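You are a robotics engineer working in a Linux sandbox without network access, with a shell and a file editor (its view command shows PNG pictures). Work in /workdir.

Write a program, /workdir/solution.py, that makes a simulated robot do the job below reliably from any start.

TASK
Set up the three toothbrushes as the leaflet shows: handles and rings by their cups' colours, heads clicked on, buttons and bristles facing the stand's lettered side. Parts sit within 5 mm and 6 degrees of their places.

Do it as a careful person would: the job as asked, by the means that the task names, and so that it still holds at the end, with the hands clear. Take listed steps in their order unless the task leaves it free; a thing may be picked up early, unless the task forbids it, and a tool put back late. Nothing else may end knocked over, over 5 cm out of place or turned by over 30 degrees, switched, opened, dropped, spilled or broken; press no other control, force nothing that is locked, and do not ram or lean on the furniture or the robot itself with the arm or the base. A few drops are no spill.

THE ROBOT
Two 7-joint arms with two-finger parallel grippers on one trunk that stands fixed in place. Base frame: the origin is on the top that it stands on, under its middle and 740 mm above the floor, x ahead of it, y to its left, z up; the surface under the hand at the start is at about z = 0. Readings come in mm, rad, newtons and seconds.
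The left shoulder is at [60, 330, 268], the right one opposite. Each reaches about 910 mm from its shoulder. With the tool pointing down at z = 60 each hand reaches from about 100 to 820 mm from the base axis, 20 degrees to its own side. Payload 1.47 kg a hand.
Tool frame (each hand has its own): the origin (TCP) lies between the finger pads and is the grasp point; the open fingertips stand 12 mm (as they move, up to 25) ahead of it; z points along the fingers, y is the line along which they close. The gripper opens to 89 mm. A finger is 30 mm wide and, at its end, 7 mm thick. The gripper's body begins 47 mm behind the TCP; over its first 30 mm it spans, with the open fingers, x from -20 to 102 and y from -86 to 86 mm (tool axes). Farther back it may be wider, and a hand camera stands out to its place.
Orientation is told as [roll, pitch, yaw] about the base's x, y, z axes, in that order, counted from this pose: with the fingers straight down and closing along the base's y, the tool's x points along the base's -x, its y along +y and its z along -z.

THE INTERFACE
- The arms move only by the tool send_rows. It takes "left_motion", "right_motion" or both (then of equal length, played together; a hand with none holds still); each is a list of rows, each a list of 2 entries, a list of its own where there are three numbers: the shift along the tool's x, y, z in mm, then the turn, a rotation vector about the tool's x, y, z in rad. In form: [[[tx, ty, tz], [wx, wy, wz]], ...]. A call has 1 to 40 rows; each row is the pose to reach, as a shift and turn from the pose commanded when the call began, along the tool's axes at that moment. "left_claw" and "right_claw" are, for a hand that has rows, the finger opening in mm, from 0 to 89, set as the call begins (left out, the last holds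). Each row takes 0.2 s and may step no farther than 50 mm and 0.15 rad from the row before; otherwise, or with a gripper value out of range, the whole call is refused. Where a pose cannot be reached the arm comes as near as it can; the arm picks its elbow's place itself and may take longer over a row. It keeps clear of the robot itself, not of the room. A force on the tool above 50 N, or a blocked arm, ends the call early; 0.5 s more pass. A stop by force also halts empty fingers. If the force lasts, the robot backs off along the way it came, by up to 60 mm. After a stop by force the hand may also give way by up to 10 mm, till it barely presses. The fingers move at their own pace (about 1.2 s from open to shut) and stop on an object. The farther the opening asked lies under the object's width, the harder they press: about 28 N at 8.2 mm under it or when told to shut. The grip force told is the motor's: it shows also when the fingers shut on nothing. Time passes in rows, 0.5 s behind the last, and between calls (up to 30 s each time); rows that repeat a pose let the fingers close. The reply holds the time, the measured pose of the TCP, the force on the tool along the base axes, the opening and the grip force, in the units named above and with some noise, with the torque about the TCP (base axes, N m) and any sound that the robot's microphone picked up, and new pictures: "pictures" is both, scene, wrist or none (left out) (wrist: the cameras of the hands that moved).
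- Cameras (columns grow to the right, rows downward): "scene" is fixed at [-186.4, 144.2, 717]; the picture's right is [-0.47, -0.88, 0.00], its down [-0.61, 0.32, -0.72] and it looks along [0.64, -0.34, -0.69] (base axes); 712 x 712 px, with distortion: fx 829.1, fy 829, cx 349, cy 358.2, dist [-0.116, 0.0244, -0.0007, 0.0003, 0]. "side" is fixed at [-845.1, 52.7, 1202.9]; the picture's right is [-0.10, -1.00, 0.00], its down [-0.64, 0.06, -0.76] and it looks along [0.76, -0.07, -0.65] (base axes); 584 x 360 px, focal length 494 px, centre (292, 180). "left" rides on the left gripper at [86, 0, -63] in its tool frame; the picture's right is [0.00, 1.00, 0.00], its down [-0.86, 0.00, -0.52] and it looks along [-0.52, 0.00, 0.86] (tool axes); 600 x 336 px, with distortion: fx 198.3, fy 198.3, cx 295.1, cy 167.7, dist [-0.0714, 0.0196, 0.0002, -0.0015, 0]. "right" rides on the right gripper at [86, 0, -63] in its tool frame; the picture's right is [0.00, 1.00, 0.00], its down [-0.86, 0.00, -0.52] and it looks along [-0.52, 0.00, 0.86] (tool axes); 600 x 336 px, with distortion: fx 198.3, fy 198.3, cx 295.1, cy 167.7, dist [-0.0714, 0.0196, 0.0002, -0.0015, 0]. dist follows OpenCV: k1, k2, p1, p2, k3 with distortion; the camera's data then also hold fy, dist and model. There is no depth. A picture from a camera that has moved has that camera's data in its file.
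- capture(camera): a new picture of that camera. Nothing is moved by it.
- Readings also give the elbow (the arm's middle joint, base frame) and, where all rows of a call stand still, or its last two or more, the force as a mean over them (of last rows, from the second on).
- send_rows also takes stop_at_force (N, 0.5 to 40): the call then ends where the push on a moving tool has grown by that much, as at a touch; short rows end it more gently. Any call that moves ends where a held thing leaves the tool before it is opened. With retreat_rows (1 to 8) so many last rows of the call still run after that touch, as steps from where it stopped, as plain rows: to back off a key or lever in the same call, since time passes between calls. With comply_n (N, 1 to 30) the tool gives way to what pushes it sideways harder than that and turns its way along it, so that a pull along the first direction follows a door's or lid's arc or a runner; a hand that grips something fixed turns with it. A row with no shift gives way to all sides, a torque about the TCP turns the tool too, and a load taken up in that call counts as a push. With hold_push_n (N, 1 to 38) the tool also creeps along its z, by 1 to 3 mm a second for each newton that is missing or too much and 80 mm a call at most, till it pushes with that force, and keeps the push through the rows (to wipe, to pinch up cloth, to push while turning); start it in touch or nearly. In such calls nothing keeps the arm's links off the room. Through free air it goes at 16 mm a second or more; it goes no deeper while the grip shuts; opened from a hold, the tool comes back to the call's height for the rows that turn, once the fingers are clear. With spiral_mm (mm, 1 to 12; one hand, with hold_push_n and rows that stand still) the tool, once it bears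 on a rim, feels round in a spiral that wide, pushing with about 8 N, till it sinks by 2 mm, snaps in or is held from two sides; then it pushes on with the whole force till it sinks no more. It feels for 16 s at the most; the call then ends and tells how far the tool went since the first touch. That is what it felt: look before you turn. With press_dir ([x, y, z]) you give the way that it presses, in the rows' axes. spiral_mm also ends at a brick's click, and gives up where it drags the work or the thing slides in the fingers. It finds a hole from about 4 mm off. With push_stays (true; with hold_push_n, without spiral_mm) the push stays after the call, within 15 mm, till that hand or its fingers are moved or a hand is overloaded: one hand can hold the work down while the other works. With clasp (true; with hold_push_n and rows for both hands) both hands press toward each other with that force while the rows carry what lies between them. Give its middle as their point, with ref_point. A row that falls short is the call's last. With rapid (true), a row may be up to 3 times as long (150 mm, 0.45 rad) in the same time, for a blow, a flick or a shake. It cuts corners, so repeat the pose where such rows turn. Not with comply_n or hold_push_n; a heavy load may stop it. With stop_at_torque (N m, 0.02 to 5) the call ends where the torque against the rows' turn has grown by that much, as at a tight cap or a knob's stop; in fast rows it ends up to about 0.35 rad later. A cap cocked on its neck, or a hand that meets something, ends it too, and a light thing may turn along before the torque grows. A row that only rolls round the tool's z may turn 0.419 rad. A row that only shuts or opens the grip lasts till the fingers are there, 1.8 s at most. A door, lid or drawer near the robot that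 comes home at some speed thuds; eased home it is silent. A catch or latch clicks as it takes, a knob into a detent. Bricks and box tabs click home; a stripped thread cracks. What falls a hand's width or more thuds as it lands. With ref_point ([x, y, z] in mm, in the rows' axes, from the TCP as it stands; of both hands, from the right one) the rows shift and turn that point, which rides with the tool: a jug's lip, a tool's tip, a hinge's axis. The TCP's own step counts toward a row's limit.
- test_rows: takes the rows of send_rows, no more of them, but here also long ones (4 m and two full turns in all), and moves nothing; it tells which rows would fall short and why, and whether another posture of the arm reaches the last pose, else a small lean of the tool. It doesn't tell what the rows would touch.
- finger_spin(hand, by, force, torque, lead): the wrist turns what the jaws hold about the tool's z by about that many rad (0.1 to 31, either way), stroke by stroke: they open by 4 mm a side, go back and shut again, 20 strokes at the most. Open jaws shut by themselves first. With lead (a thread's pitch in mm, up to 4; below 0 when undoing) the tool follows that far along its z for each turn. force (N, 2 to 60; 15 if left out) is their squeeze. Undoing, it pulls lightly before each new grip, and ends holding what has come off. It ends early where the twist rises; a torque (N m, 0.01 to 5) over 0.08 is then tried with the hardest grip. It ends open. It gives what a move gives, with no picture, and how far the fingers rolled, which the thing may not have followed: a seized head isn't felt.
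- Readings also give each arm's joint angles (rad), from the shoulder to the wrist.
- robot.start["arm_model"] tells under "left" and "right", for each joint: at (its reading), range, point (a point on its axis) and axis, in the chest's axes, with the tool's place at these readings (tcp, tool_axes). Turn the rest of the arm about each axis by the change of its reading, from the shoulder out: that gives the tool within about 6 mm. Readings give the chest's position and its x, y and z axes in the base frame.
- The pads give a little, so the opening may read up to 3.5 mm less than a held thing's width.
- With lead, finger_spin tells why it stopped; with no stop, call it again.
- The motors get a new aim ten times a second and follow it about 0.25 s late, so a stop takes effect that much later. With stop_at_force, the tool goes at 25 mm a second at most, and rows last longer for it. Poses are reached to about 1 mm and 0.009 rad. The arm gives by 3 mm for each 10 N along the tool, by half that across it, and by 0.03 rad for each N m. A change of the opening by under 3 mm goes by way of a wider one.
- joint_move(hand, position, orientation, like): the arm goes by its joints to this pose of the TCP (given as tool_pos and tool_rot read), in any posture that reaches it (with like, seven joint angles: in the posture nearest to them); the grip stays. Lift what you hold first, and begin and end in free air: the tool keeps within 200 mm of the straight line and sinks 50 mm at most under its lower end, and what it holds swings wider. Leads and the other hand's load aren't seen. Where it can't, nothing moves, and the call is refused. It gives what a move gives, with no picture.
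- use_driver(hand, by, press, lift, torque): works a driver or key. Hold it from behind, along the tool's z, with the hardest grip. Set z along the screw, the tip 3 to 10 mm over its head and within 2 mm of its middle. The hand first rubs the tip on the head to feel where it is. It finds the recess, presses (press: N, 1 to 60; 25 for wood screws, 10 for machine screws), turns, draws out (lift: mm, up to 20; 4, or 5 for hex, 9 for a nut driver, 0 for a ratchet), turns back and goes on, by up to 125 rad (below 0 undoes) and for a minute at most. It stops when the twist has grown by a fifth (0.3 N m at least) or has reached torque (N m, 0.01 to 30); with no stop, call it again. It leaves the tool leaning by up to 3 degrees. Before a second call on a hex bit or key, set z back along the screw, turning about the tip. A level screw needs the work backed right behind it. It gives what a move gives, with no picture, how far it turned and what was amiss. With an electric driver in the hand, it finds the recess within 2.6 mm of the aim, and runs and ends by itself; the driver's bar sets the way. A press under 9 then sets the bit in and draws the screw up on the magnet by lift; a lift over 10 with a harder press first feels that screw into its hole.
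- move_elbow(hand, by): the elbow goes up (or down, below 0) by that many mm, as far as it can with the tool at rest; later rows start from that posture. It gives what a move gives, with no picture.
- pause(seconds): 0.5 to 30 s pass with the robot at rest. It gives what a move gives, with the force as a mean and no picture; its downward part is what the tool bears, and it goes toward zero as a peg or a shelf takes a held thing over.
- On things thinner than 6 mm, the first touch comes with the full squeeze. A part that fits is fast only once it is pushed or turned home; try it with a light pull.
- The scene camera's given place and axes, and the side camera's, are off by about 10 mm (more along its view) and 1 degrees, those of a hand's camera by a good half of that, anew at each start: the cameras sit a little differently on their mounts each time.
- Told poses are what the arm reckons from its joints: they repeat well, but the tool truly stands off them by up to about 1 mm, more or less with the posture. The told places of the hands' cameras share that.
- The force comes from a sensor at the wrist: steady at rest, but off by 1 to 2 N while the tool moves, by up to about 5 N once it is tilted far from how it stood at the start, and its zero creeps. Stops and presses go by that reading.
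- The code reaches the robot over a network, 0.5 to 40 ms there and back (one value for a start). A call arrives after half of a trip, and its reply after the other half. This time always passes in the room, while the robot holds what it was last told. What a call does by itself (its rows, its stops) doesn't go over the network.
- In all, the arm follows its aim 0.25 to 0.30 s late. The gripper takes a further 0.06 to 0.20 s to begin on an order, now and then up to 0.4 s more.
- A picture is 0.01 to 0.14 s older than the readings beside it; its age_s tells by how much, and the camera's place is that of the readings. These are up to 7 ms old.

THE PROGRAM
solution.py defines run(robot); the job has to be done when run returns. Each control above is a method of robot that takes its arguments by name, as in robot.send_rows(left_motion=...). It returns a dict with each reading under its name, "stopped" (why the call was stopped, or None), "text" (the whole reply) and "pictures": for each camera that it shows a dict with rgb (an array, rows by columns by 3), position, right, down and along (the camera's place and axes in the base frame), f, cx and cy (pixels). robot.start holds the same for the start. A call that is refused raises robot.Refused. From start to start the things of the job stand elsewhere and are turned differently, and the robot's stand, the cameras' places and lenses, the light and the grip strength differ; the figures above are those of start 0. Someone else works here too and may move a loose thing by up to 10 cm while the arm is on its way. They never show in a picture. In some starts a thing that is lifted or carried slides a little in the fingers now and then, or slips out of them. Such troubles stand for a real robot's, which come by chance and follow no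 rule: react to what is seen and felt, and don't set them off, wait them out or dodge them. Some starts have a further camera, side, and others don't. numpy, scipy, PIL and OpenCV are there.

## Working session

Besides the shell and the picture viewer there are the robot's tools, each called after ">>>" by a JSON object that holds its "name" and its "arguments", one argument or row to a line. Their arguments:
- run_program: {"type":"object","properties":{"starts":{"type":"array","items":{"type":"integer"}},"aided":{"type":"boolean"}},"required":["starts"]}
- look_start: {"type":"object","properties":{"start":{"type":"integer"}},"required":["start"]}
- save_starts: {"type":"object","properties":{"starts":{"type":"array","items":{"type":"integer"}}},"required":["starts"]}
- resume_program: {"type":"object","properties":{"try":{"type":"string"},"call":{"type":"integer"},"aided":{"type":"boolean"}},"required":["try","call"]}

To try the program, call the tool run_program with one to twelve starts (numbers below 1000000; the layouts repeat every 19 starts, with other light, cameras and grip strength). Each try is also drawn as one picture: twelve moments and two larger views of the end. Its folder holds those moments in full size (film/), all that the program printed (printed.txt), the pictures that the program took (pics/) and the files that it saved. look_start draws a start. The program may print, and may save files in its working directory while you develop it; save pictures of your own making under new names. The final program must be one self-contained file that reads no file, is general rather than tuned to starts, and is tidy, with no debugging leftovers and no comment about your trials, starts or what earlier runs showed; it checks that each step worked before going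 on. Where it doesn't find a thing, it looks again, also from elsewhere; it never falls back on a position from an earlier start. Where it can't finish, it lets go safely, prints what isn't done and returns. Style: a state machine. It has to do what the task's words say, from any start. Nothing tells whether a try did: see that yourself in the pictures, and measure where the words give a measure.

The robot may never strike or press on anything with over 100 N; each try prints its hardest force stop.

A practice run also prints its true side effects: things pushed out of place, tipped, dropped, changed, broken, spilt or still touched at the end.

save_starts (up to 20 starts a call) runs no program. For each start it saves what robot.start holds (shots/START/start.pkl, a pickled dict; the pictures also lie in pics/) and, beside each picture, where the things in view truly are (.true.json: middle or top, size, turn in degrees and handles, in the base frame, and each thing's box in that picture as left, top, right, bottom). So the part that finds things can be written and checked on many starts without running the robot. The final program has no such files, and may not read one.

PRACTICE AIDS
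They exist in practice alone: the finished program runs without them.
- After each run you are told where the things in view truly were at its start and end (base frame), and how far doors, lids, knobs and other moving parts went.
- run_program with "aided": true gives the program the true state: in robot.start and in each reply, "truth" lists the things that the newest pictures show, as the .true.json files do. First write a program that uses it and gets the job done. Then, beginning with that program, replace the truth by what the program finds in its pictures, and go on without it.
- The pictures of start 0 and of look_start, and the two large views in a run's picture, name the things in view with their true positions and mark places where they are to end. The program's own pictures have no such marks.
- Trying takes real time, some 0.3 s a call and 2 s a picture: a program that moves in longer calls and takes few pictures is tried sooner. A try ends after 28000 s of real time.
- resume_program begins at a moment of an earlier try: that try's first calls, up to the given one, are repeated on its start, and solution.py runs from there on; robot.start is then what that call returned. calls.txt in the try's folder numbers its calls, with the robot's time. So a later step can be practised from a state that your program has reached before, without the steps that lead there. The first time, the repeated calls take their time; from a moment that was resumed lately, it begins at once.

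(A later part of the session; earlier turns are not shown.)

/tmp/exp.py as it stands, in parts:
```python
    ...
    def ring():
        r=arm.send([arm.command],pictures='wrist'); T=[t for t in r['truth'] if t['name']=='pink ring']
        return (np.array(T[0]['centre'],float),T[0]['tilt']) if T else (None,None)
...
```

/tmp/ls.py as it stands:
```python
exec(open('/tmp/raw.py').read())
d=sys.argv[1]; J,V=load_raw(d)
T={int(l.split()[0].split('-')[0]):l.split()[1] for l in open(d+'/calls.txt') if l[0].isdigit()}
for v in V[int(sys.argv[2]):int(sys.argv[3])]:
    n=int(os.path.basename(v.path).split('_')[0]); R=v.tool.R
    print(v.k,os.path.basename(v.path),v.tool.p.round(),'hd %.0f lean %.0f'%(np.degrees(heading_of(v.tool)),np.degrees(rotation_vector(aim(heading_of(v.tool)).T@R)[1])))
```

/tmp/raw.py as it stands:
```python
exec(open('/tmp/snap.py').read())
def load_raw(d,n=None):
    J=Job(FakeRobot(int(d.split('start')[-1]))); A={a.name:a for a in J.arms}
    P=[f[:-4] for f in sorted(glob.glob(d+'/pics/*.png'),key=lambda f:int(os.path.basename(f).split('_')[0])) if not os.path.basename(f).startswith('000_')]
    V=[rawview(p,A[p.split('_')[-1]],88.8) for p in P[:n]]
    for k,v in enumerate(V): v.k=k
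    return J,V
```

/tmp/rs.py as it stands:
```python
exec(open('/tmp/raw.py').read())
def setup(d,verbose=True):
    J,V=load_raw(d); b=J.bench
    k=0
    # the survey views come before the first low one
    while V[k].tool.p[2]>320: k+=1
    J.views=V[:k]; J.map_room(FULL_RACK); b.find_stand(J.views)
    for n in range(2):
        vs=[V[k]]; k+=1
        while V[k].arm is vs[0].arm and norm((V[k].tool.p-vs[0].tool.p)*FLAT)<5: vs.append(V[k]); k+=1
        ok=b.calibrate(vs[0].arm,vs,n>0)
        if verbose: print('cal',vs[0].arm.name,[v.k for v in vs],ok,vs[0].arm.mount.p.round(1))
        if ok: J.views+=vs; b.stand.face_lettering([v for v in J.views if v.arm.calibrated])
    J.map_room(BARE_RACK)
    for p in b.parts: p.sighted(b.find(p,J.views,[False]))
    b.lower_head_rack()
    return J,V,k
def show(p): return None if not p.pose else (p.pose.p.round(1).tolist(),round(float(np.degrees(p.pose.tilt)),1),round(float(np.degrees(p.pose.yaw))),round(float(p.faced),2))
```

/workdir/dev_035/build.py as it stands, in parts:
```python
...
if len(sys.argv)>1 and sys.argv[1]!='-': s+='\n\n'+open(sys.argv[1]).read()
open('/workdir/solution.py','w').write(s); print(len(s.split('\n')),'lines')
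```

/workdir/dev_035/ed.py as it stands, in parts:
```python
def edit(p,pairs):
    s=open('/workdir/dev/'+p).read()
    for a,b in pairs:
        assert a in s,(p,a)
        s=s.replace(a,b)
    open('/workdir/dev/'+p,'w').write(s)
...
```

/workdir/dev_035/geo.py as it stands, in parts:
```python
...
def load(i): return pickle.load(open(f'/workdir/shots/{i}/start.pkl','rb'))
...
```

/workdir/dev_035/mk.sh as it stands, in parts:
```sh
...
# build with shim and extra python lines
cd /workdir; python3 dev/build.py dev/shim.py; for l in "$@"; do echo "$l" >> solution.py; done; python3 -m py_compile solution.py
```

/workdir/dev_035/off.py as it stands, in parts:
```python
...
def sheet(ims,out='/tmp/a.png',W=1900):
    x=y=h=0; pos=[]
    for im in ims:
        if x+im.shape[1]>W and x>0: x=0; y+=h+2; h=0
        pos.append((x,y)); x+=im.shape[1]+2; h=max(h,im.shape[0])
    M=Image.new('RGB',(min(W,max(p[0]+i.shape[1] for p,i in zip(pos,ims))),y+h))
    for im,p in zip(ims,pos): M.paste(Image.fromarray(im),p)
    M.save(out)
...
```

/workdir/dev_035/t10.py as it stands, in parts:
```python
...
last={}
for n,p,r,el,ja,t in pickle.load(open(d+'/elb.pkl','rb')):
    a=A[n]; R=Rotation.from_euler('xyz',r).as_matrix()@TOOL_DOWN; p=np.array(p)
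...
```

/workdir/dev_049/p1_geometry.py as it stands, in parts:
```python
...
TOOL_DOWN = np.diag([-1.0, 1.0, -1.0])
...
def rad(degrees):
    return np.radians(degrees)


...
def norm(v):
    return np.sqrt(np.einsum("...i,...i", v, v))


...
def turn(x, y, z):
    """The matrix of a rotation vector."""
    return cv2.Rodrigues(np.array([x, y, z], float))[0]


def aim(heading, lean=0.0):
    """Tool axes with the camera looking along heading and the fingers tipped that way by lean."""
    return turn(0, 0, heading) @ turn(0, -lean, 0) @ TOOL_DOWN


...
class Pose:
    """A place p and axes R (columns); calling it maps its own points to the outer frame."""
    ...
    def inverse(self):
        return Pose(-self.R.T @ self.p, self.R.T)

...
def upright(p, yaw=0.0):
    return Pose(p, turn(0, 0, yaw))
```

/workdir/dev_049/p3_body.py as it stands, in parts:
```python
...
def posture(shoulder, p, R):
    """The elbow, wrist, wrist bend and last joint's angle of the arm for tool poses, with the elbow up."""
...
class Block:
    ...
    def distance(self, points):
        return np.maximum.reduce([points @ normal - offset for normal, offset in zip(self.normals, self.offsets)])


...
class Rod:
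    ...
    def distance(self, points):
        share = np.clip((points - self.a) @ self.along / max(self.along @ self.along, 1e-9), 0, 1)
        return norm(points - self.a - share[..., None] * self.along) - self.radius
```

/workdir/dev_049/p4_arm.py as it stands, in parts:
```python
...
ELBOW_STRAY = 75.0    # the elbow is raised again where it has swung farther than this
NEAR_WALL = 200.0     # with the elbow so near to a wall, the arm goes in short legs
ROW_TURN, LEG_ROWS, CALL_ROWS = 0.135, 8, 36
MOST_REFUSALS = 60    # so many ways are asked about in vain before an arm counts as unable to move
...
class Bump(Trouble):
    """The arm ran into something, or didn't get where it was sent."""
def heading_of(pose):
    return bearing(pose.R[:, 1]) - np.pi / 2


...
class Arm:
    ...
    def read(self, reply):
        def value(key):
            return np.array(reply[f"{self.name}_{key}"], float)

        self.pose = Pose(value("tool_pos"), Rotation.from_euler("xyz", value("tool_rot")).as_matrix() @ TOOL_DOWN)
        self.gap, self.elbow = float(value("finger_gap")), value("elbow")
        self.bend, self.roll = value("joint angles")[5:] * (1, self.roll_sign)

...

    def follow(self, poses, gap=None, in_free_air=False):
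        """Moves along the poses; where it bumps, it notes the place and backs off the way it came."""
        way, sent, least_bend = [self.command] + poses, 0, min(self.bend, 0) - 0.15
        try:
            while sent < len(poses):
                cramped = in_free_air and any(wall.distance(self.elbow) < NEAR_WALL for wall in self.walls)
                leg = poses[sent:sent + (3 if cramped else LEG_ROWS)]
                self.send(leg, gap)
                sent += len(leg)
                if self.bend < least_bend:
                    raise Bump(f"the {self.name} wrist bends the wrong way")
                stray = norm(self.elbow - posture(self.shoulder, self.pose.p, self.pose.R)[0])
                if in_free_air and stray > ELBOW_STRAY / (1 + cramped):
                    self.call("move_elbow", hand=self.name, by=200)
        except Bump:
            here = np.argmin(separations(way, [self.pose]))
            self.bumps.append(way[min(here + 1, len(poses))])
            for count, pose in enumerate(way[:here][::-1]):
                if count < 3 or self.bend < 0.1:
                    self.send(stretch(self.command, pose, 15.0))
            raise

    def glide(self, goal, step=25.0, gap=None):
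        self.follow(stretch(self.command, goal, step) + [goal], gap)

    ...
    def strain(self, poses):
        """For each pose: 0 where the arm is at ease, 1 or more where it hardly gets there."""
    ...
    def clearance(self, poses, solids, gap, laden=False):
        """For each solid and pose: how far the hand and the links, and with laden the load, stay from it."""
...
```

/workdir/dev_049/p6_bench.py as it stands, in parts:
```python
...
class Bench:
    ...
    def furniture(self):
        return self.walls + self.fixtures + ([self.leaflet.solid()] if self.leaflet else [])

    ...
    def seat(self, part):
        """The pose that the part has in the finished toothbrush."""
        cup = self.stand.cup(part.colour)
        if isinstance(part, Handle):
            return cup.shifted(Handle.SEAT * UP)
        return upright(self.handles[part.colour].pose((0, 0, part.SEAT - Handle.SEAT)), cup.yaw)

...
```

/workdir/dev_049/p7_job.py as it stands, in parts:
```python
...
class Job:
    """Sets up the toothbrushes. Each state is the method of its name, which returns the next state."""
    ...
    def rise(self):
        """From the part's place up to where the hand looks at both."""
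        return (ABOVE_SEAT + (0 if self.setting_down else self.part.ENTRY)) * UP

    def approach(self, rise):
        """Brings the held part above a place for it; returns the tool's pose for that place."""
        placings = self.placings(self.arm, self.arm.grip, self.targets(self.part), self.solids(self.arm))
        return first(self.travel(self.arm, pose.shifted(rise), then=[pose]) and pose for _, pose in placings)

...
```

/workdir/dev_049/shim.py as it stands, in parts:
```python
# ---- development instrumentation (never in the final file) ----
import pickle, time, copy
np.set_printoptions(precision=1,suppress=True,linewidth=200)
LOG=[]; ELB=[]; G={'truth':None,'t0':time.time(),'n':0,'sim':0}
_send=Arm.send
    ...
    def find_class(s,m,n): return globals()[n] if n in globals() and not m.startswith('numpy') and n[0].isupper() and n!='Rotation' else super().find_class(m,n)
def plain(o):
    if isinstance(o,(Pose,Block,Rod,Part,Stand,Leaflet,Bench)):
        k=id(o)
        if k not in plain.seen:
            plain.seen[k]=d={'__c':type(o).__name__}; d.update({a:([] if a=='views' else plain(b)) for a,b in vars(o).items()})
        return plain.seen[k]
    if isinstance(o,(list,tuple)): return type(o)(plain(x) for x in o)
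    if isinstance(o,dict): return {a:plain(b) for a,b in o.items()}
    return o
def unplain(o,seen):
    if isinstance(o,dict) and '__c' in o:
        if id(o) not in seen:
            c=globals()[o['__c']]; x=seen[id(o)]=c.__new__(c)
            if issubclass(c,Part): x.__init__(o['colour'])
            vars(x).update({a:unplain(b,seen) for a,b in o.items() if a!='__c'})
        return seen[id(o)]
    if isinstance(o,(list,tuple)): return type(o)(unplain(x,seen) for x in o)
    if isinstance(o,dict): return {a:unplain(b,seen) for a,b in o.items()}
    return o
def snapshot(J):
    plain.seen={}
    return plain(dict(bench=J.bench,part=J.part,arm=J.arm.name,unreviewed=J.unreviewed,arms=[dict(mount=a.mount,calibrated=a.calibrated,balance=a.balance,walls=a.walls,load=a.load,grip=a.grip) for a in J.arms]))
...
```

```bash
cd /workdir && python3 /tmp/ls.py runs/050_start234 28 70; ls runs/050_start234/film; grep -n -v -E "send_rows|test_rows" runs/050_start234/calls.txt | tr '\n' ';' | cut -c1-2500
```

```text
28 223_right [ 116. -204.  141.] hd 25 lean 30
29 227_right [ 126. -204.   95.] hd 25 lean 36
30 238_right [341. -74. 220.] hd -44 lean 36
31 242_right [301. -37. 220.] hd -44 lean 36
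32 255_right [338. -73. 236.] hd 16 lean -15
33 277_right [ 233. -149.   91.] hd 25 lean 15
34 295_left [ 235. -150.   91.] hd -135 lean 0
35 314_left [291. -44. 261.] hd 7 lean 0
36 319_left [292. -44. 261.] hd -238 lean 0
37 324_left [292. -44. 261.] hd -124 lean 0
38 332_left [ 234. -109.  150.] hd 45 lean -0
39 345_left [222. -81. 260.] hd -3 lean 0
40 350_left [221. -81. 261.] hd -249 lean -0
41 355_left [222. -81. 260.] hd -134 lean -0
42 364_left [268. -60.  91.] hd 25 lean -15
43 374_left [264. -61.  96.] hd -155 lean 36
44 405_left [221. -98.  69.] hd -210 lean 36
45 425_left [ 225. -100.   91.] hd -10 lean 0
46 436_left [ 225. -100.   91.] hd -130 lean 0
47 453_left [316.   0. 218.] hd 16 lean -0
48 465_left [314.   1. 238.] hd 16 lean 0
49 472_left [ 242. -210.   92.] hd 65 lean 0
50 478_left [ 242. -210.   92.] hd 65 lean 0
51 493_left [ 291. -182.  261.] hd -0 lean 0
52 498_left [ 291. -182.  261.] hd -246 lean 0
53 504_left [ 292. -182.  261.] hd -131 lean 0
54 517_left [ 257. -215.   92.] hd 45 lean 15
55 525_left [ 258. -215.   92.] hd -235 lean 0
56 536_left [ 356. -146.  216.] hd 16 lean -0
57 549_left [ 357. -146.  237.] hd 17 lean -0
58 565_right [ 484. -213.  133.] hd 45 lean -15
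59 569_right [ 489. -211.  134.] hd 25 lean 0
60 585_right [338. -72. 291.] hd 16 lean -0
61 589_right [338. -73. 246.] hd 16 lean -0
62 600_right [338. -72. 276.] hd -4 lean 0
63 609_right [ 529. -257.  134.] hd 45 lean 0
64 613_right [ 532. -254.  134.] hd 60 lean 12
65 627_right [317.   1. 291.] hd 16 lean 12
66 632_right [318.   1. 246.] hd 16 lean 12
67 643_right [316.   2. 276.] hd 16 lean -0
68 652_right [ 570. -298.  134.] hd 45 lean 0
69 656_right [ 574. -296.  133.] hd 75 lean 0
00_0s.png
01_37s.png
02_69s.png
03_122s.png
04_170s.png
05_238s.png
06_332s.png
07_461s.png
08_637s.png
09_745s.png
10_872s.png
11_979s.png
42:42 50.0 s move_elbow;47:47 54.3 s move_elbow;74:74 114.9 s move_elbow;78:78 118.4 s move_elbow;80:80 120.4 s move_elbow;82:82 122.6 s move_elbow;237:237 350.6 s move_elbow;239:239 353.7 s move_elbow;250:250 373.3 s move_elbow;269:269 402.4 s pause;329:329 503.5 s move_elbow;331:331 505.8 s move_elbow;345:345 526.4 s pause;353:353 539.7 s pause;358:358 545.5 s move_elbow;360:360 547.7 s move_elbow;372:372 576.0 s move_elbow;374:374 578.2 s move_elbow;376:376 580.3 s move_elbow;378:378 582.3 s move_elbow;386:386 595.5 s move_elbow;388:388 598.8 s move_elbow;390:390 601.9 s move_elbow;403:403 619.7 s move_elbow;405:405 621.8 s move_elbow;411:411 628.6 s move_elbow;440:440 668.9 s pause;454:454 687.8 s move_elbow;474:474 713.1 s move_elbow;506:506 761.3 s move_elbow;508:508 764.4 s move_elbow;510:510 766.0 s move_elbow;514:514 771.5 s move_elbow;649:649 977.7 s move_elbow;
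```

View /workdir/runs/050_start234/film.png

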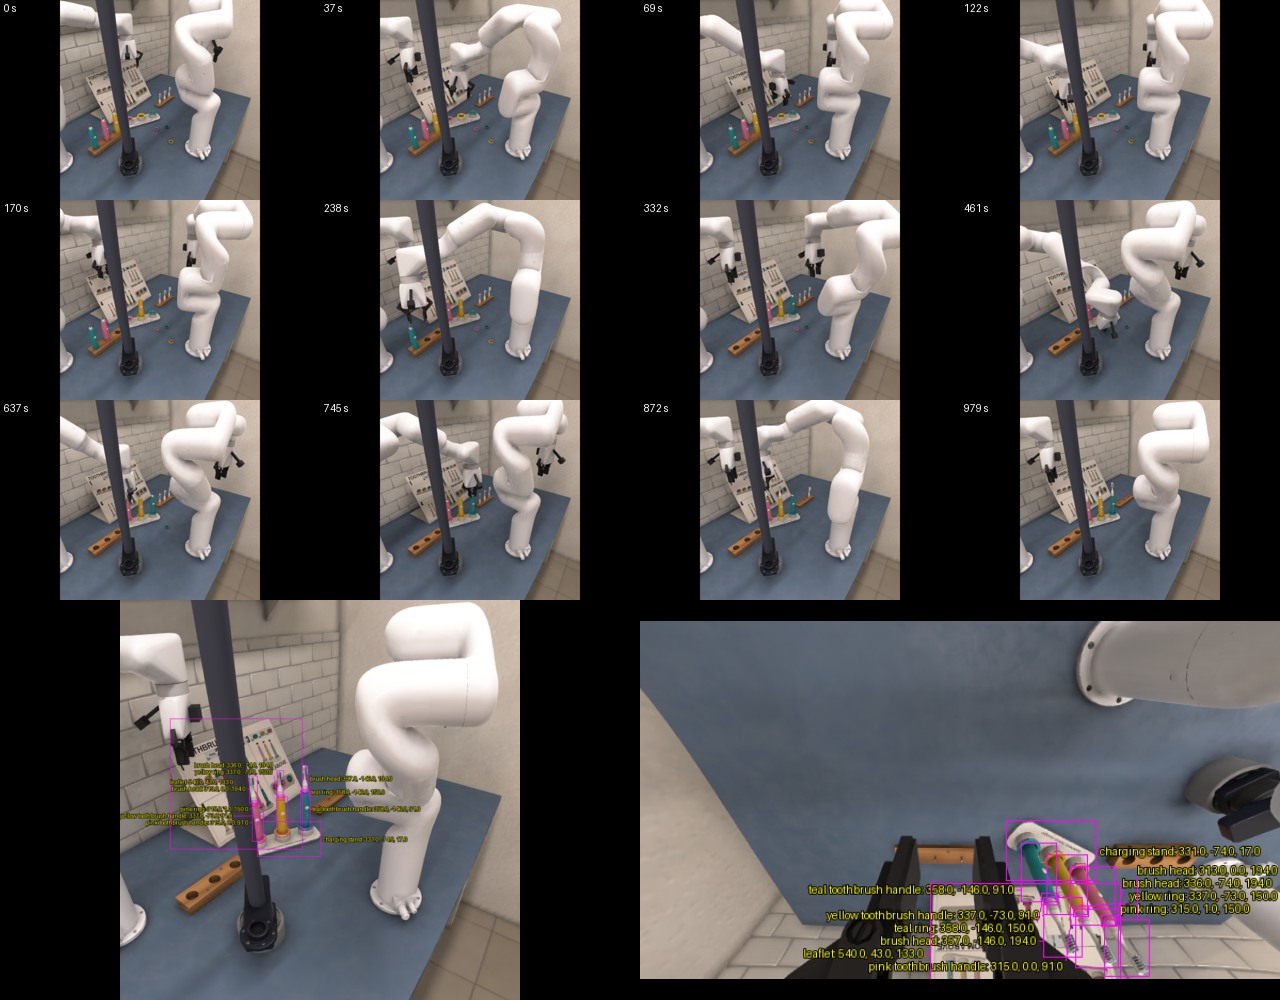

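```bash
cd /workdir && sed -n 330,356p runs/050_start234/calls.txt | tr '\n' ';'; cmp solution.py dev/solution_049.py && echo saved
```

```text
330 504.8 s send_rows;331 505.8 s move_elbow;332 505.9 s test_rows;333 506.6 s send_rows;334 506.7 s test_rows;335 507.9 s send_rows;336 511.0 s send_rows;337 513.1 s send_rows;338 514.7 s send_rows;339 514.8 s test_rows;340 516.9 s send_rows;341 520.4 s send_rows;342 521.4 s send_rows;343 522.1 s send_rows;344 522.9 s send_rows;345 526.4 s pause;346 526.5 s test_rows;347 529.6 s send_rows;348 529.9 s test_rows;349 533.2 s send_rows;350 534.1 s send_rows;351 535.2 s send_rows;352 536.2 s send_rows;353 539.7 s pause;354 539.8 s test_rows;355 543.2 s send_rows;356 543.4 s test_rows;saved
```

```bash
cd /workdir && cat > solution.py <<'EOF'
def run(robot):
    print(robot.start["text"])
    for camera in ("scene", "side", "left"):
        try:
            robot.capture(camera=camera)
        except robot.Refused as refusal:
            print(camera, refusal)
EOF
```

```text
(no output)
```

>>> {"name": "resume_program", "arguments": {
  "try": "050_start234",
  "call": 341
}}

```text
start 234: the program ran to its end; ended at 521 s after 3 calls; force stops 0; side effects: tb pink ring is still touched; picture: runs/051_start234/film.png
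truly, at the start (base frame, mm): charging stand middle [331.0, -74.0, 17.0], turned -74.0 degrees; pink toothbrush handle middle [163.0, 113.0, 88.0], turned -15.0 degrees; pink ring middle [234.0, -151.0, 4.0], turned -110.0 degrees; yellow toothbrush handle middle [212.0, 64.0, 88.0], turned -70.0 degrees; yellow ring middle [120.0, -207.0, 4.0], turned 0.0 degrees; teal toothbrush handle middle [113.0, 163.0, 88.0], turned -35.0 degrees; teal ring middle [243.0, -211.0, 4.0], turned 102.0 degrees; brush head middle [486.0, -213.0, 52.0], turned -65.0 degrees; brush head middle [529.0, -256.0, 52.0], turned -30.0 degrees; brush head middle [572.0, -299.0, 52.0], turned -10.0 degrees; leaflet middle [540.0, 43.0, 133.0], turned -43.0 degrees
truly, at the end (base frame, mm): charging stand middle [331.0, -74.0, 17.0], turned -74.0 degrees; pink toothbrush handle middle [316.0, 0.0, 91.0], turned -73.0 degrees; pink ring middle [285.0, -50.0, 234.0], turned 53.0 degrees; yellow toothbrush handle middle [337.0, -73.0, 91.0], turned -75.0 degrees; yellow ring middle [338.0, -73.0, 150.0], turned -69.0 degrees; teal toothbrush handle middle [359.0, -145.0, 91.0], turned -72.0 degrees; teal ring middle [243.0, -211.0, 4.0], turned 102.0 degrees; brush head middle [486.0, -213.0, 52.0], turned -65.0 degrees; brush head middle [529.0, -256.0, 52.0], turned -30.0 degrees; brush head middle [572.0, -299.0, 52.0], turned -10.0 degrees; leaflet middle [540.0, 43.0, 133.0], turned -43.0 degrees
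time: 520.4
left_tool_pos: [279.4, -46.9, 259.6]
left_tool_rot: [-0.012, 0.642, 2.571]
left_ft_force: [-0.4, -0.1, -0.1]
left_torque: [0.01, -0.03, 0.02]
left_finger_gap: 22.4
left_grip_force: 27.7
left_joint angles: [-1.018, 0.684, 2.33, 2.52, -1.215, 0.984, 1.421]
left_elbow: [175.1, 443.8, 518.0]
right_tool_pos: [266.9, -503.5, 300.2]
right_tool_rot: [0.0, 0.003, 0.447]
right_ft_force: [0.0, -0.1, -0.2]
right_torque: [0.03, -0.01, 0.0]
right_finger_gap: 42.4
right_grip_force: 0.1
right_joint angles: [-0.935, -0.74, 0.171, 2.447, 0.113, 1.431, 1.869]
right_elbow: [-27.0, -196.1, 518.8]
left joints allow a turn about the tool's z of: [4.538, -1.745]
the left forearm leant on something, up to 121 N
chest position: [-0.2, -0.2, 268.0]
chest axes: [[1.0, 0.0, 0.0], [0.0, 1.0, 0.0], [0.0, 0.0, 1.0]]
hardest press of base, trunk or arm so far: 121 N
stops so far: 1
stopped in row 8 (left hand): the arm was blocked (forearm on something outside); the commanded pose is now the measured one
```

```bash
cd /workdir && cp dev/solution_049.py solution.py && cmp solution.py runs/050_start234/solution.py && echo restored; ls -t runs | head -2; ls runs/$(ls -t runs | head -1)/pics | tail -12
```

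```text
restored
051_start234
050_start234
385_scene.json
385_scene.png
386_side.json
386_side.png
387_left.json
387_left.png
```

```bash
cd /workdir && cat > /tmp/r4.py <<'EOF'
exec(open('/tmp/rs.py').read())
J,V,k=setup('runs/050_start234',False); b=J.bench; arm=J.arms[0]
pose=Pose([279.4,-46.9,259.6],Rotation.from_euler('xyz',[-0.012,0.642,2.571]).as_matrix()@TOOL_DOWN)
elbow=np.array([175.1,443.8,518.0]); e,w,bend,roll=posture(arm.shoulder,pose.p,pose.R)
print('heading',np.degrees(heading_of(pose)),'model elbow',e,'wrist',w,bend,roll,'stray',norm(e-elbow),'strain',arm.strain([pose]))
print('walls to true elbow',[round(float(x.distance(elbow))) for x in b.walls],'model elbow',[round(float(x.distance(e))) for x in b.walls],'wrist',[round(float(x.distance(w))) for x in b.walls])
print('clearance',arm.clearance([pose],b.furniture(),22).round().T)
print([(x.normals.round(2).tolist(),x.offsets.round().tolist()) for x in b.walls])
m=pickle.load(open('shots/6/start.pkl','rb'))['arm_model']['left']
q=np.array([-1.018,0.684,2.33,2.52,-1.215,0.984,1.421])-np.array(m['at']); T=Pose()
for i in range(7):
    p=np.array(m['point'][i],float); print(i,(T(p)+(0,0,268)).round(),[round(float(x.distance(T(p)+(0,0,268)))) for x in b.furniture()])
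    R=turn(*(np.array(m['axis'][i])*q[i])); T=T@Pose(p-R@p,R)
print('tcp',T(m['tcp'])+(0,0,268))
ims=[cv2.imread(f'runs/051_start234/pics/{n}.png')[:,:,::-1] for n in ('385_scene','386_side')]
sheet([ims[0],cv2.resize(ims[1],None,fx=1.8,fy=1.8)])
EOF
python3 /tmp/r4.py
```

```text
heading -212.28083471661446 model elbow [ 26.5  403.11 554.62] wrist [164.59 102.64 436.35] 0.527367256052099 -1.0806865584127758 stray 158.36352758409882 strain [0.36]
walls to true elbow [91, 257, 1231, 66] model elbow [225, 181, 1308, 135] wrist [340, 491, 997, 299]
clearance [[ 238.  120.   76.  753.   30.   78.  190.  168. 1023.  439.  203.]]
[([[-0.71, -0.71, -0.0]], [-529.0]), ([[0.71, -0.71, -0.0]], [-447.0]), ([[-0.71, 0.71, 0.0]], [-1041.0]), ([[-0.71, -0.71, -0.0], [-0.5, -0.5, -0.71]], [-349.0, -742.0])]
0 [ 60. 330. 268.] [253, 256, 1232, 357, 291, 282, 292, 1320, 663, 333]
1 [ 60. 330. 268.] [253, 256, 1232, 357, 291, 282, 292, 1320, 663, 333]
2 [157. 488. 495.] [73, 214, 1275, 69, 477, 453, 450, 1283, 711, 373]
3 [175. 444. 518.] [91, 257, 1231, 66, 445, 438, 414, 1278, 692, 330]
4 [186.  99. 451.] [327, 509, 980, 280, 203, 371, 347, 1311, 602, 319]
5 [186.  99. 451.] [327, 509, 980, 280, 203, 371, 347, 1311, 602, 319]
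6 [203.   0. 380.] [385, 591, 898, 371, 197, 300, 276, 1377, 645, 334]
tcp [279.69 -46.7  259.9 ]
```

View /tmp/a.png

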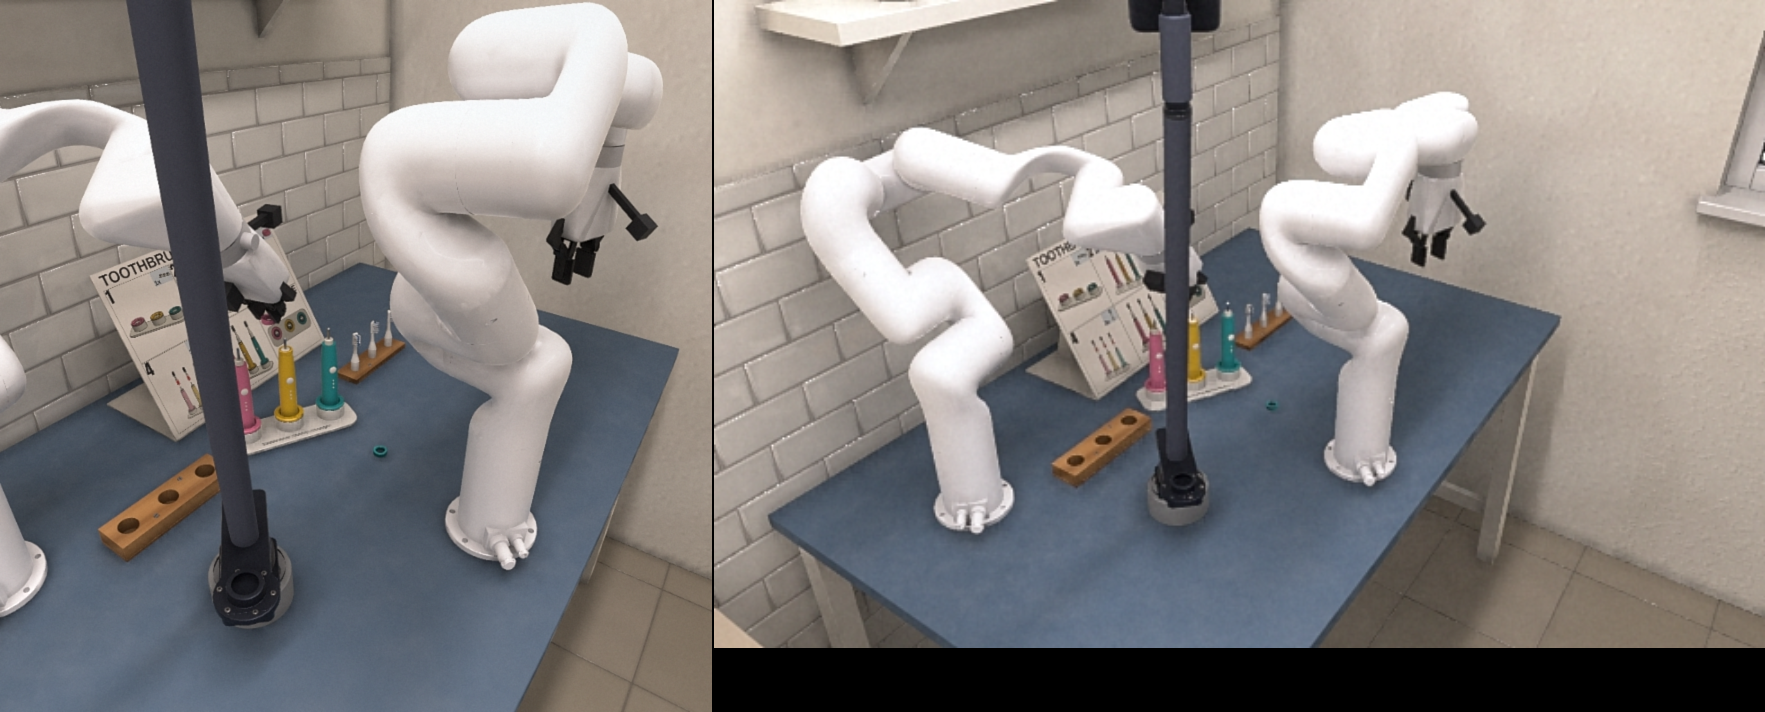

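```bash
cd /workdir && python3 - <<'EOF'
exec(open('/workdir/dev/ed.py').read())
edit('p4_arm.py',[
('''NEAR_WALL = 200.0     # with the elbow so near to a wall, the arm goes in short legs
''','''NEAR_WALLS = 280.0, 200.0, 200.0    # with the elbow so near to the back wall or an end wall, it goes in short legs
'''),
('''                cramped = in_free_air and any(wall.distance(self.elbow) < NEAR_WALL for wall in self.walls)
''','''                cramped = in_free_air and any(wall.distance(self.elbow) < near
                                              for wall, near in zip(self.walls, NEAR_WALLS))
'''),
])
EOF
python3 dev/build.py - && cp solution.py dev/solution_052.py && cat > /tmp/r5.py <<'EOF'
exec(open('/tmp/rs.py').read())
J,V,k=setup('runs/050_start234',False); b=J.bench
for h in b.handles.values(): h.pose=b.seat(h); h.at_seat=h.done=True
r=b.rings['yellow']; r.pose=b.seat(r); r.at_seat=True
s=open('dev/shim.py').read(); exec(s[s.index('def plain(o)'):s.index('def unplain')]); plain.seen={}
pickle.dump(plain(b),open('/workdir/dev/b234.pkl','wb')); print(V[43].tool.p, b.stand.pose.p)
EOF
python3 /tmp/r5.py && python3 - <<'EOF'
s=open('/workdir/dev/shim.py').read()
t=open('/workdir/dev/solution_052.py').read()+"\nimport pickle\n"+s[s.index('def unplain'):s.index('def snapshot')]+'''
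def run(robot):
    old=pickle.load(open('/workdir/shots/6/start.pkl','rb'))
    robot.start={**old,**{k:v for k,v in robot.start.items() if k!='pictures'}}
    J=Job(robot); J.bench=b=unplain(pickle.load(open('/workdir/dev/b234.pkl','rb')),{})
    for a in J.arms: a.calibrated=True; a.walls=b.walls[:3]
    arm=J.arm=J.arms[0]; ring=J.part=b.rings['pink']; ring.pose=None; ring.held=True
    arm.load=ring; g=arm.pose.inverse()@upright((285,-50,230))
    arm.grip=g
    call=arm.call
    def logged(control,**k):
        r=call(control,**k)
        print(control[:4],len(k.get('left_motion',())),arm.pose.p.round().astype(int),round(np.degrees(heading_of(arm.pose))),'wall',round(b.walls[0].distance(arm.elbow)),'LEANT'*('leant' in r['text']),r['stopped'] or '',flush=True)
        return r
    arm.call=logged
    R=aim(rad(-155),rad(-36))
    arm.glide(Pose((264,-61,260),R)); arm.glide(Pose((264,-61,76),R)); arm.call('move_elbow',hand='left',by=200)
    print('-- the same carry again')
    print(bool(J.approach(J.rise())))
'''
open('/workdir/solution.py','w').write(t)
EOF
python3 -m py_compile solution.py
```

```text
2067 lines
[263.68 -60.91  95.66] [336.14 -72.26   0.  ]
```

>>> {"name": "resume_program", "arguments": {
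  "try": "050_start234",
  "call": 341
}}

```text
start 234: the program crashed; ended at 542 s after 19 calls; force stops 0; side effects: tb pink ring is still touched; pressed on utility wall east with the arm or base; picture: runs/052_start234/film.png
truly, at the start (base frame, mm): charging stand middle [331.0, -74.0, 17.0], turned -74.0 degrees; pink toothbrush handle middle [163.0, 113.0, 88.0], turned -15.0 degrees; pink ring middle [234.0, -151.0, 4.0], turned -110.0 degrees; yellow toothbrush handle middle [212.0, 64.0, 88.0], turned -70.0 degrees; yellow ring middle [120.0, -207.0, 4.0], turned 0.0 degrees; teal toothbrush handle middle [113.0, 163.0, 88.0], turned -35.0 degrees; teal ring middle [243.0, -211.0, 4.0], turned 102.0 degrees; brush head middle [486.0, -213.0, 52.0], turned -65.0 degrees; brush head middle [529.0, -256.0, 52.0], turned -30.0 degrees; brush head middle [572.0, -299.0, 52.0], turned -10.0 degrees; leaflet middle [540.0, 43.0, 133.0], turned -43.0 degrees
truly, at the end (base frame, mm): charging stand middle [331.0, -74.0, 17.0], turned -74.0 degrees; pink toothbrush handle middle [316.0, 0.0, 91.0], turned -73.0 degrees; pink ring middle [292.0, -38.0, 229.0], turned 26.0 degrees; yellow toothbrush handle middle [337.0, -73.0, 91.0], turned -75.0 degrees; yellow ring middle [338.0, -73.0, 150.0], turned -69.0 degrees; teal toothbrush handle middle [359.0, -145.0, 91.0], turned -72.0 degrees; teal ring middle [243.0, -211.0, 4.0], turned 102.0 degrees; brush head middle [486.0, -213.0, 52.0], turned -65.0 degrees; brush head middle [529.0, -256.0, 52.0], turned -30.0 degrees; brush head middle [572.0, -299.0, 52.0], turned -10.0 degrees; leaflet middle [540.0, 43.0, 133.0], turned -43.0 degrees
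send 8 [263 -61 260] -155 wall 272  
send 1 [264 -61 260] -155 wall 269  
send 8 [264 -61  76] -155 wall 377  
send 1 [264 -61  76] -155 wall 378  
move 0 [263 -61  76] -155 wall 353  
-- the same carry again
send 8 [268 -57 255] -171 wall 235  
send 3 [276 -49 255] -193 wall 169  
move 0 [276 -49 254] -193 wall 195  
send 3 [282 -41 254] -216 wall 139  
move 0 [282 -41 254] -216 wall 164  
send 3 [289 -33 254] -239 wall 117  
move 0 [289 -33 255] -239 wall 163  
send 3 [299 -24 254] -262 wall 93 LEANT 
move 0 [300 -24 255] -262 wall 93 LEANT stopped (left hand): the arm was blocked (forearm on something outside); the commanded pose is now the measured one
send 3 [302 -22 253] -262 wall 93 LEANT stopped in row 2 (left hand): the arm was blocked (forearm on something outside); the commanded pose is now the measured one
send 2 [293 -28 255] -255 wall 116 LEANT 
send 2 [291 -30 254] -247 wall 140  
send 2 [289 -34 255] -239 wall 163  
Traceback (most recent call last):
  File "solution.py", line 2097, in run
    print(bool(J.approach(J.rise())))
               ~~~~~~~~~~^^^^^^^^^^
  File "solution.py", line 1851, in approach
    return first(self.travel(self.arm, pose.shifted(rise), then=[pose]) and pose for _, pose in placings)
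  File "solution.py", line 1530, in first
    return next((result for result in results if result), None)
  File "solution.py", line 1530, in <genexpr>
    return next((result for result in results if result), None)
                                      ^^^^^^^
  File "solution.py", line 1851, in <genexpr>
    return first(self.travel(self.arm, pose.shifted(rise), then=[pose]) and pose for _, pose in placings)
                 ~~~~~~~~~~~^^^^^^^^^^^^^^^^^^^^^^^^^^^^^^^^^^^^^^^^^^^
  File "solution.py", line 1585, in travel
    arm.follow(way, in_free_air=True)
    ~~~~~~~~~~^^^^^^^^^^^^^^^^^^^^^^^
  File "solution.py", line 549, in follow
    self.send(leg, gap)
    ~~~~~~~~~^^^^^^^^^^
  File "solution.py", line 532, in send
    raise (Bump if "blocked" in stopped or "limit" in stopped else Trouble)(stopped)
<run_path>.Bump: stopped in row 2 (left hand): the arm was blocked (forearm on something outside); the commanded pose is now the measured one
```

```bash
cd /workdir && cp dev/solution_049.py solution.py; cat runs/$(ls -t runs | head -1)/printed.txt
```

```text
send 8 [263 -61 260] -155 wall 272  
send 1 [264 -61 260] -155 wall 269  
send 8 [264 -61  76] -155 wall 377  
send 1 [264 -61  76] -155 wall 378  
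move 0 [263 -61  76] -155 wall 353  
-- the same carry again
send 8 [268 -57 255] -171 wall 235  
send 3 [276 -49 255] -193 wall 169  
move 0 [276 -49 254] -193 wall 195  
send 3 [282 -41 254] -216 wall 139  
move 0 [282 -41 254] -216 wall 164  
send 3 [289 -33 254] -239 wall 117  
move 0 [289 -33 255] -239 wall 163  
send 3 [299 -24 254] -262 wall 93 LEANT 
move 0 [300 -24 255] -262 wall 93 LEANT stopped (left hand): the arm was blocked (forearm on something outside); the commanded pose is now the measured one
send 3 [302 -22 253] -262 wall 93 LEANT stopped in row 2 (left hand): the arm was blocked (forearm on something outside); the commanded pose is now the measured one
send 2 [293 -28 255] -255 wall 116 LEANT 
send 2 [291 -30 254] -247 wall 140  
send 2 [289 -34 255] -239 wall 163  
Traceback (most recent call last):
  File "solution.py", line 2097, in run
    print(bool(J.approach(J.rise())))
               ~~~~~~~~~~^^^^^^^^^^
  File "solution.py", line 1851, in approach
    return first(self.travel(self.arm, pose.shifted(rise), then=[pose]) and pose for _, pose in placings)
  File "solution.py", line 1530, in first
    return next((result for result in results if result), None)
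  File "solution.py", line 1530, in <genexpr>
    return next((result for result in results if result), None)
                                      ^^^^^^^
  File "solution.py", line 1851, in <genexpr>
    return first(self.travel(self.arm, pose.shifted(rise), then=[pose]) and pose for _, pose in placings)
                 ~~~~~~~~~~~^^^^^^^^^^^^^^^^^^^^^^^^^^^^^^^^^^^^^^^^^^^
  File "solution.py", line 1585, in travel
    arm.follow(way, in_free_air=True)
    ~~~~~~~~~~^^^^^^^^^^^^^^^^^^^^^^^
  File "solution.py", line 549, in follow
    self.send(leg, gap)
    ~~~~~~~~~^^^^^^^^^^
  File "solution.py", line 532, in send
    raise (Bump if "blocked" in stopped or "limit" in stopped else Trouble)(stopped)
<run_path>.Bump: stopped in row 2 (left hand): the arm was blocked (forearm on something outside); the commanded pose is now the measured one
```

```bash
cd /workdir && cp dev_049/p4_arm.py dev/ && python3 - <<'EOF'
exec(open('/workdir/dev/ed.py').read())
edit('p4_arm.py',[
('''NEAR_WALL = 200.0     # with the elbow so near to a wall, the arm goes in short legs
''','''NEAR_WALL = 200.0     # with the elbow so near to a wall, the arm goes in short legs
ELBOW_SIZE, ELBOW_SWING = 105.0, 22.0     # the elbow's radius, and how far it may swing in one row
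'''),
('''    def follow(self, poses, gap=None, in_free_air=False):
        """Moves along the poses; where it bumps, it notes the place and backs off the way it came."""
''','''    def safe_rows(self):
        """After how many rows the elbow could be at the wall behind the bench."""
        return (self.walls[0].distance(self.elbow) - ELBOW_SIZE) / ELBOW_SWING if self.walls else np.inf

    def follow(self, poses, gap=None, in_free_air=False):
        """Moves along the poses; where it bumps or is about to, it notes the place and backs off the way it came."""
'''),
('''                leg = poses[sent:sent + (3 if cramped else LEG_ROWS)]
''','''                safe = self.safe_rows() if in_free_air else LEG_ROWS
                leg = poses[sent:sent + int(np.clip(safe, 1, 3 if cramped else LEG_ROWS))]
'''),
('''                    self.call("move_elbow", hand=self.name, by=200)
        except Bump:
''','''                    self.call("move_elbow", hand=self.name, by=200)
                if in_free_air and self.safe_rows() < min(safe, 1):
                    raise Bump(f"the {self.name} elbow comes too near to the wall")
        except Bump:
'''),
])
EOF
python3 dev/build.py - && cp solution.py dev/solution_053.py && python3 - <<'EOF'
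import pickle,glob,numpy as np
for d in sorted(glob.glob('runs/04[1-8]_start*')):
    try: E=pickle.load(open(d+'/elb.pkl','rb')); t0,S=pickle.load(open(d+'/snaps.pkl','rb'))[0]
    except Exception: continue
    w=S['bench']['walls'][0]; D=np.array([np.dot(e[3],w['normals'][0])-w['offsets'][0] for e in E])
    if D.min()<200: print(d[5:],len(D),'min',round(D.min()),'<127:',(D<127).sum(),'<171:',(D<171).sum(),'<281:',(D<281).sum(),end=' | ')
s=open('/workdir/dev/shim.py').read()
t=open('/workdir/dev/solution_053.py').read()+"\nimport pickle\n"+s[s.index('def unplain'):s.index('def snapshot')]+'''
def run(robot):
    old=pickle.load(open('/workdir/shots/6/start.pkl','rb'))
    robot.start={**old,**{k:v for k,v in robot.start.items() if k!='pictures'}}
    J=Job(robot); J.bench=b=unplain(pickle.load(open('/workdir/dev/b234.pkl','rb')),{})
    for a in J.arms: a.calibrated=True; a.walls=b.walls[:3]
    arm=J.arm=J.arms[0]; ring=J.part=b.rings['pink']; ring.pose=None; ring.held=True
    arm.load=ring; arm.grip=arm.pose.inverse()@upright((285,-50,230))
    call=arm.call
    def logged(control,**k):
        r=call(control,**k)
        print(control[:4],len(k.get('left_motion',())),arm.pose.p.round().astype(int),round(np.degrees(heading_of(arm.pose))),'wall',round(b.walls[0].distance(arm.elbow)),'LEANT'*('leant' in r['text']),r['stopped'] or '',flush=True)
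        return r
    arm.call=logged
    R=aim(rad(-155),rad(-36))
    arm.glide(Pose((264,-61,260),R)); arm.glide(Pose((264,-61,76),R)); arm.call('move_elbow',hand='left',by=200)
    print('-- the same carry again')
    try: print(bool(J.approach(J.rise())))
    except Trouble as e: print('trouble:',e)
'''
open('/workdir/solution.py','w').write(t)
EOF
python3 -m py_compile solution.py
```

```text
2074 lines
041_start184 357 min 162 <127: 0 <171: 2 <281: 60 | 048_start214 579 min 150 <127: 0 <171: 1 <281: 261 | 048_start216 447 min 171 <127: 0 <171: 1 <281: 19 | 048_start221 555 min 191 <127: 0 <171: 0 <281: 81 | 
```

>>> {"name": "resume_program", "arguments": {
  "try": "050_start234",
  "call": 341
}}

```text
start 234: the program ran to its end; ended at 546 s after 20 calls; force stops 0; side effects: tb pink ring is still touched; picture: runs/053_start234/film.png
truly, at the start (base frame, mm): charging stand middle [331.0, -74.0, 17.0], turned -74.0 degrees; pink toothbrush handle middle [163.0, 113.0, 88.0], turned -15.0 degrees; pink ring middle [234.0, -151.0, 4.0], turned -110.0 degrees; yellow toothbrush handle middle [212.0, 64.0, 88.0], turned -70.0 degrees; yellow ring middle [120.0, -207.0, 4.0], turned 0.0 degrees; teal toothbrush handle middle [113.0, 163.0, 88.0], turned -35.0 degrees; teal ring middle [243.0, -211.0, 4.0], turned 102.0 degrees; brush head middle [486.0, -213.0, 52.0], turned -65.0 degrees; brush head middle [529.0, -256.0, 52.0], turned -30.0 degrees; brush head middle [572.0, -299.0, 52.0], turned -10.0 degrees; leaflet middle [540.0, 43.0, 133.0], turned -43.0 degrees
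truly, at the end (base frame, mm): charging stand middle [331.0, -74.0, 17.0], turned -74.0 degrees; pink toothbrush handle middle [316.0, 0.0, 91.0], turned -73.0 degrees; pink ring middle [317.0, 1.0, 193.0], turned -81.0 degrees; yellow toothbrush handle middle [337.0, -73.0, 91.0], turned -75.0 degrees; yellow ring middle [338.0, -73.0, 150.0], turned -69.0 degrees; teal toothbrush handle middle [359.0, -145.0, 91.0], turned -72.0 degrees; teal ring middle [243.0, -211.0, 4.0], turned 102.0 degrees; brush head middle [486.0, -213.0, 52.0], turned -65.0 degrees; brush head middle [529.0, -256.0, 52.0], turned -30.0 degrees; brush head middle [572.0, -299.0, 52.0], turned -10.0 degrees; leaflet middle [540.0, 43.0, 133.0], turned -43.0 degrees
send 8 [263 -61 260] -155 wall 272  
send 1 [264 -61 260] -155 wall 269  
send 8 [264 -61  76] -155 wall 377  
send 1 [264 -61  76] -155 wall 378  
move 0 [263 -61  76] -155 wall 353  
-- the same carry again
send 8 [268 -57 255] -171 wall 235  
send 5 [280 -44 255] -209 wall 132  
move 0 [280 -44 255] -208 wall 199  
send 3 [287 -36 254] -232 wall 143  
move 0 [287 -36 255] -231 wall 166  
send 2 [292 -30 254] -247 wall 122  
move 0 [292 -31 255] -247 wall 180  
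send 3 [298 -23 254] -270 wall 117  
move 0 [299 -23 254] -270 wall 199  
send 3 [305 -15 255] 67 wall 183  
move 0 [305 -15 255] 67 wall 208  
send 4 [314  -4 256] 37 wall 232  
send 3 [321   2 255] 14 wall 265  
send 8 [322   2 220] 14 wall 268  
True
```

```bash
cd /workdir && cp dev/solution_049.py solution.py
```

```text
(no output)
```

```bash
cd /workdir && cp dev/solution_053.py solution.py && python3 -m py_compile solution.py && diff dev/solution_049.py solution.py; awk 'length>120' solution.py | wc -l; grep -c -i -E "truth|pickle|open\(" solution.py
```

```text
413a414
> ELBOW_SIZE, ELBOW_SWING = 105.0, 22.0     # the elbow's radius, and how far it may swing in one row
540a542,545
>     def safe_rows(self):
>         """After how many rows the elbow could be at the wall behind the bench."""
>         return (self.walls[0].distance(self.elbow) - ELBOW_SIZE) / ELBOW_SWING if self.walls else np.inf
> 
542c547
<         """Moves along the poses; where it bumps, it notes the place and backs off the way it came."""
---
>         """Moves along the poses; where it bumps or is about to, it notes the place and backs off the way it came."""
547c552,553
<                 leg = poses[sent:sent + (3 if cramped else LEG_ROWS)]
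---
>                 safe = self.safe_rows() if in_free_air else LEG_ROWS
>                 leg = poses[sent:sent + int(np.clip(safe, 1, 3 if cramped else LEG_ROWS))]
554a561,562
>                 if in_free_air and self.safe_rows() < min(safe, 1):
>                     raise Bump(f"the {self.name} elbow comes too near to the wall")
0
0
```

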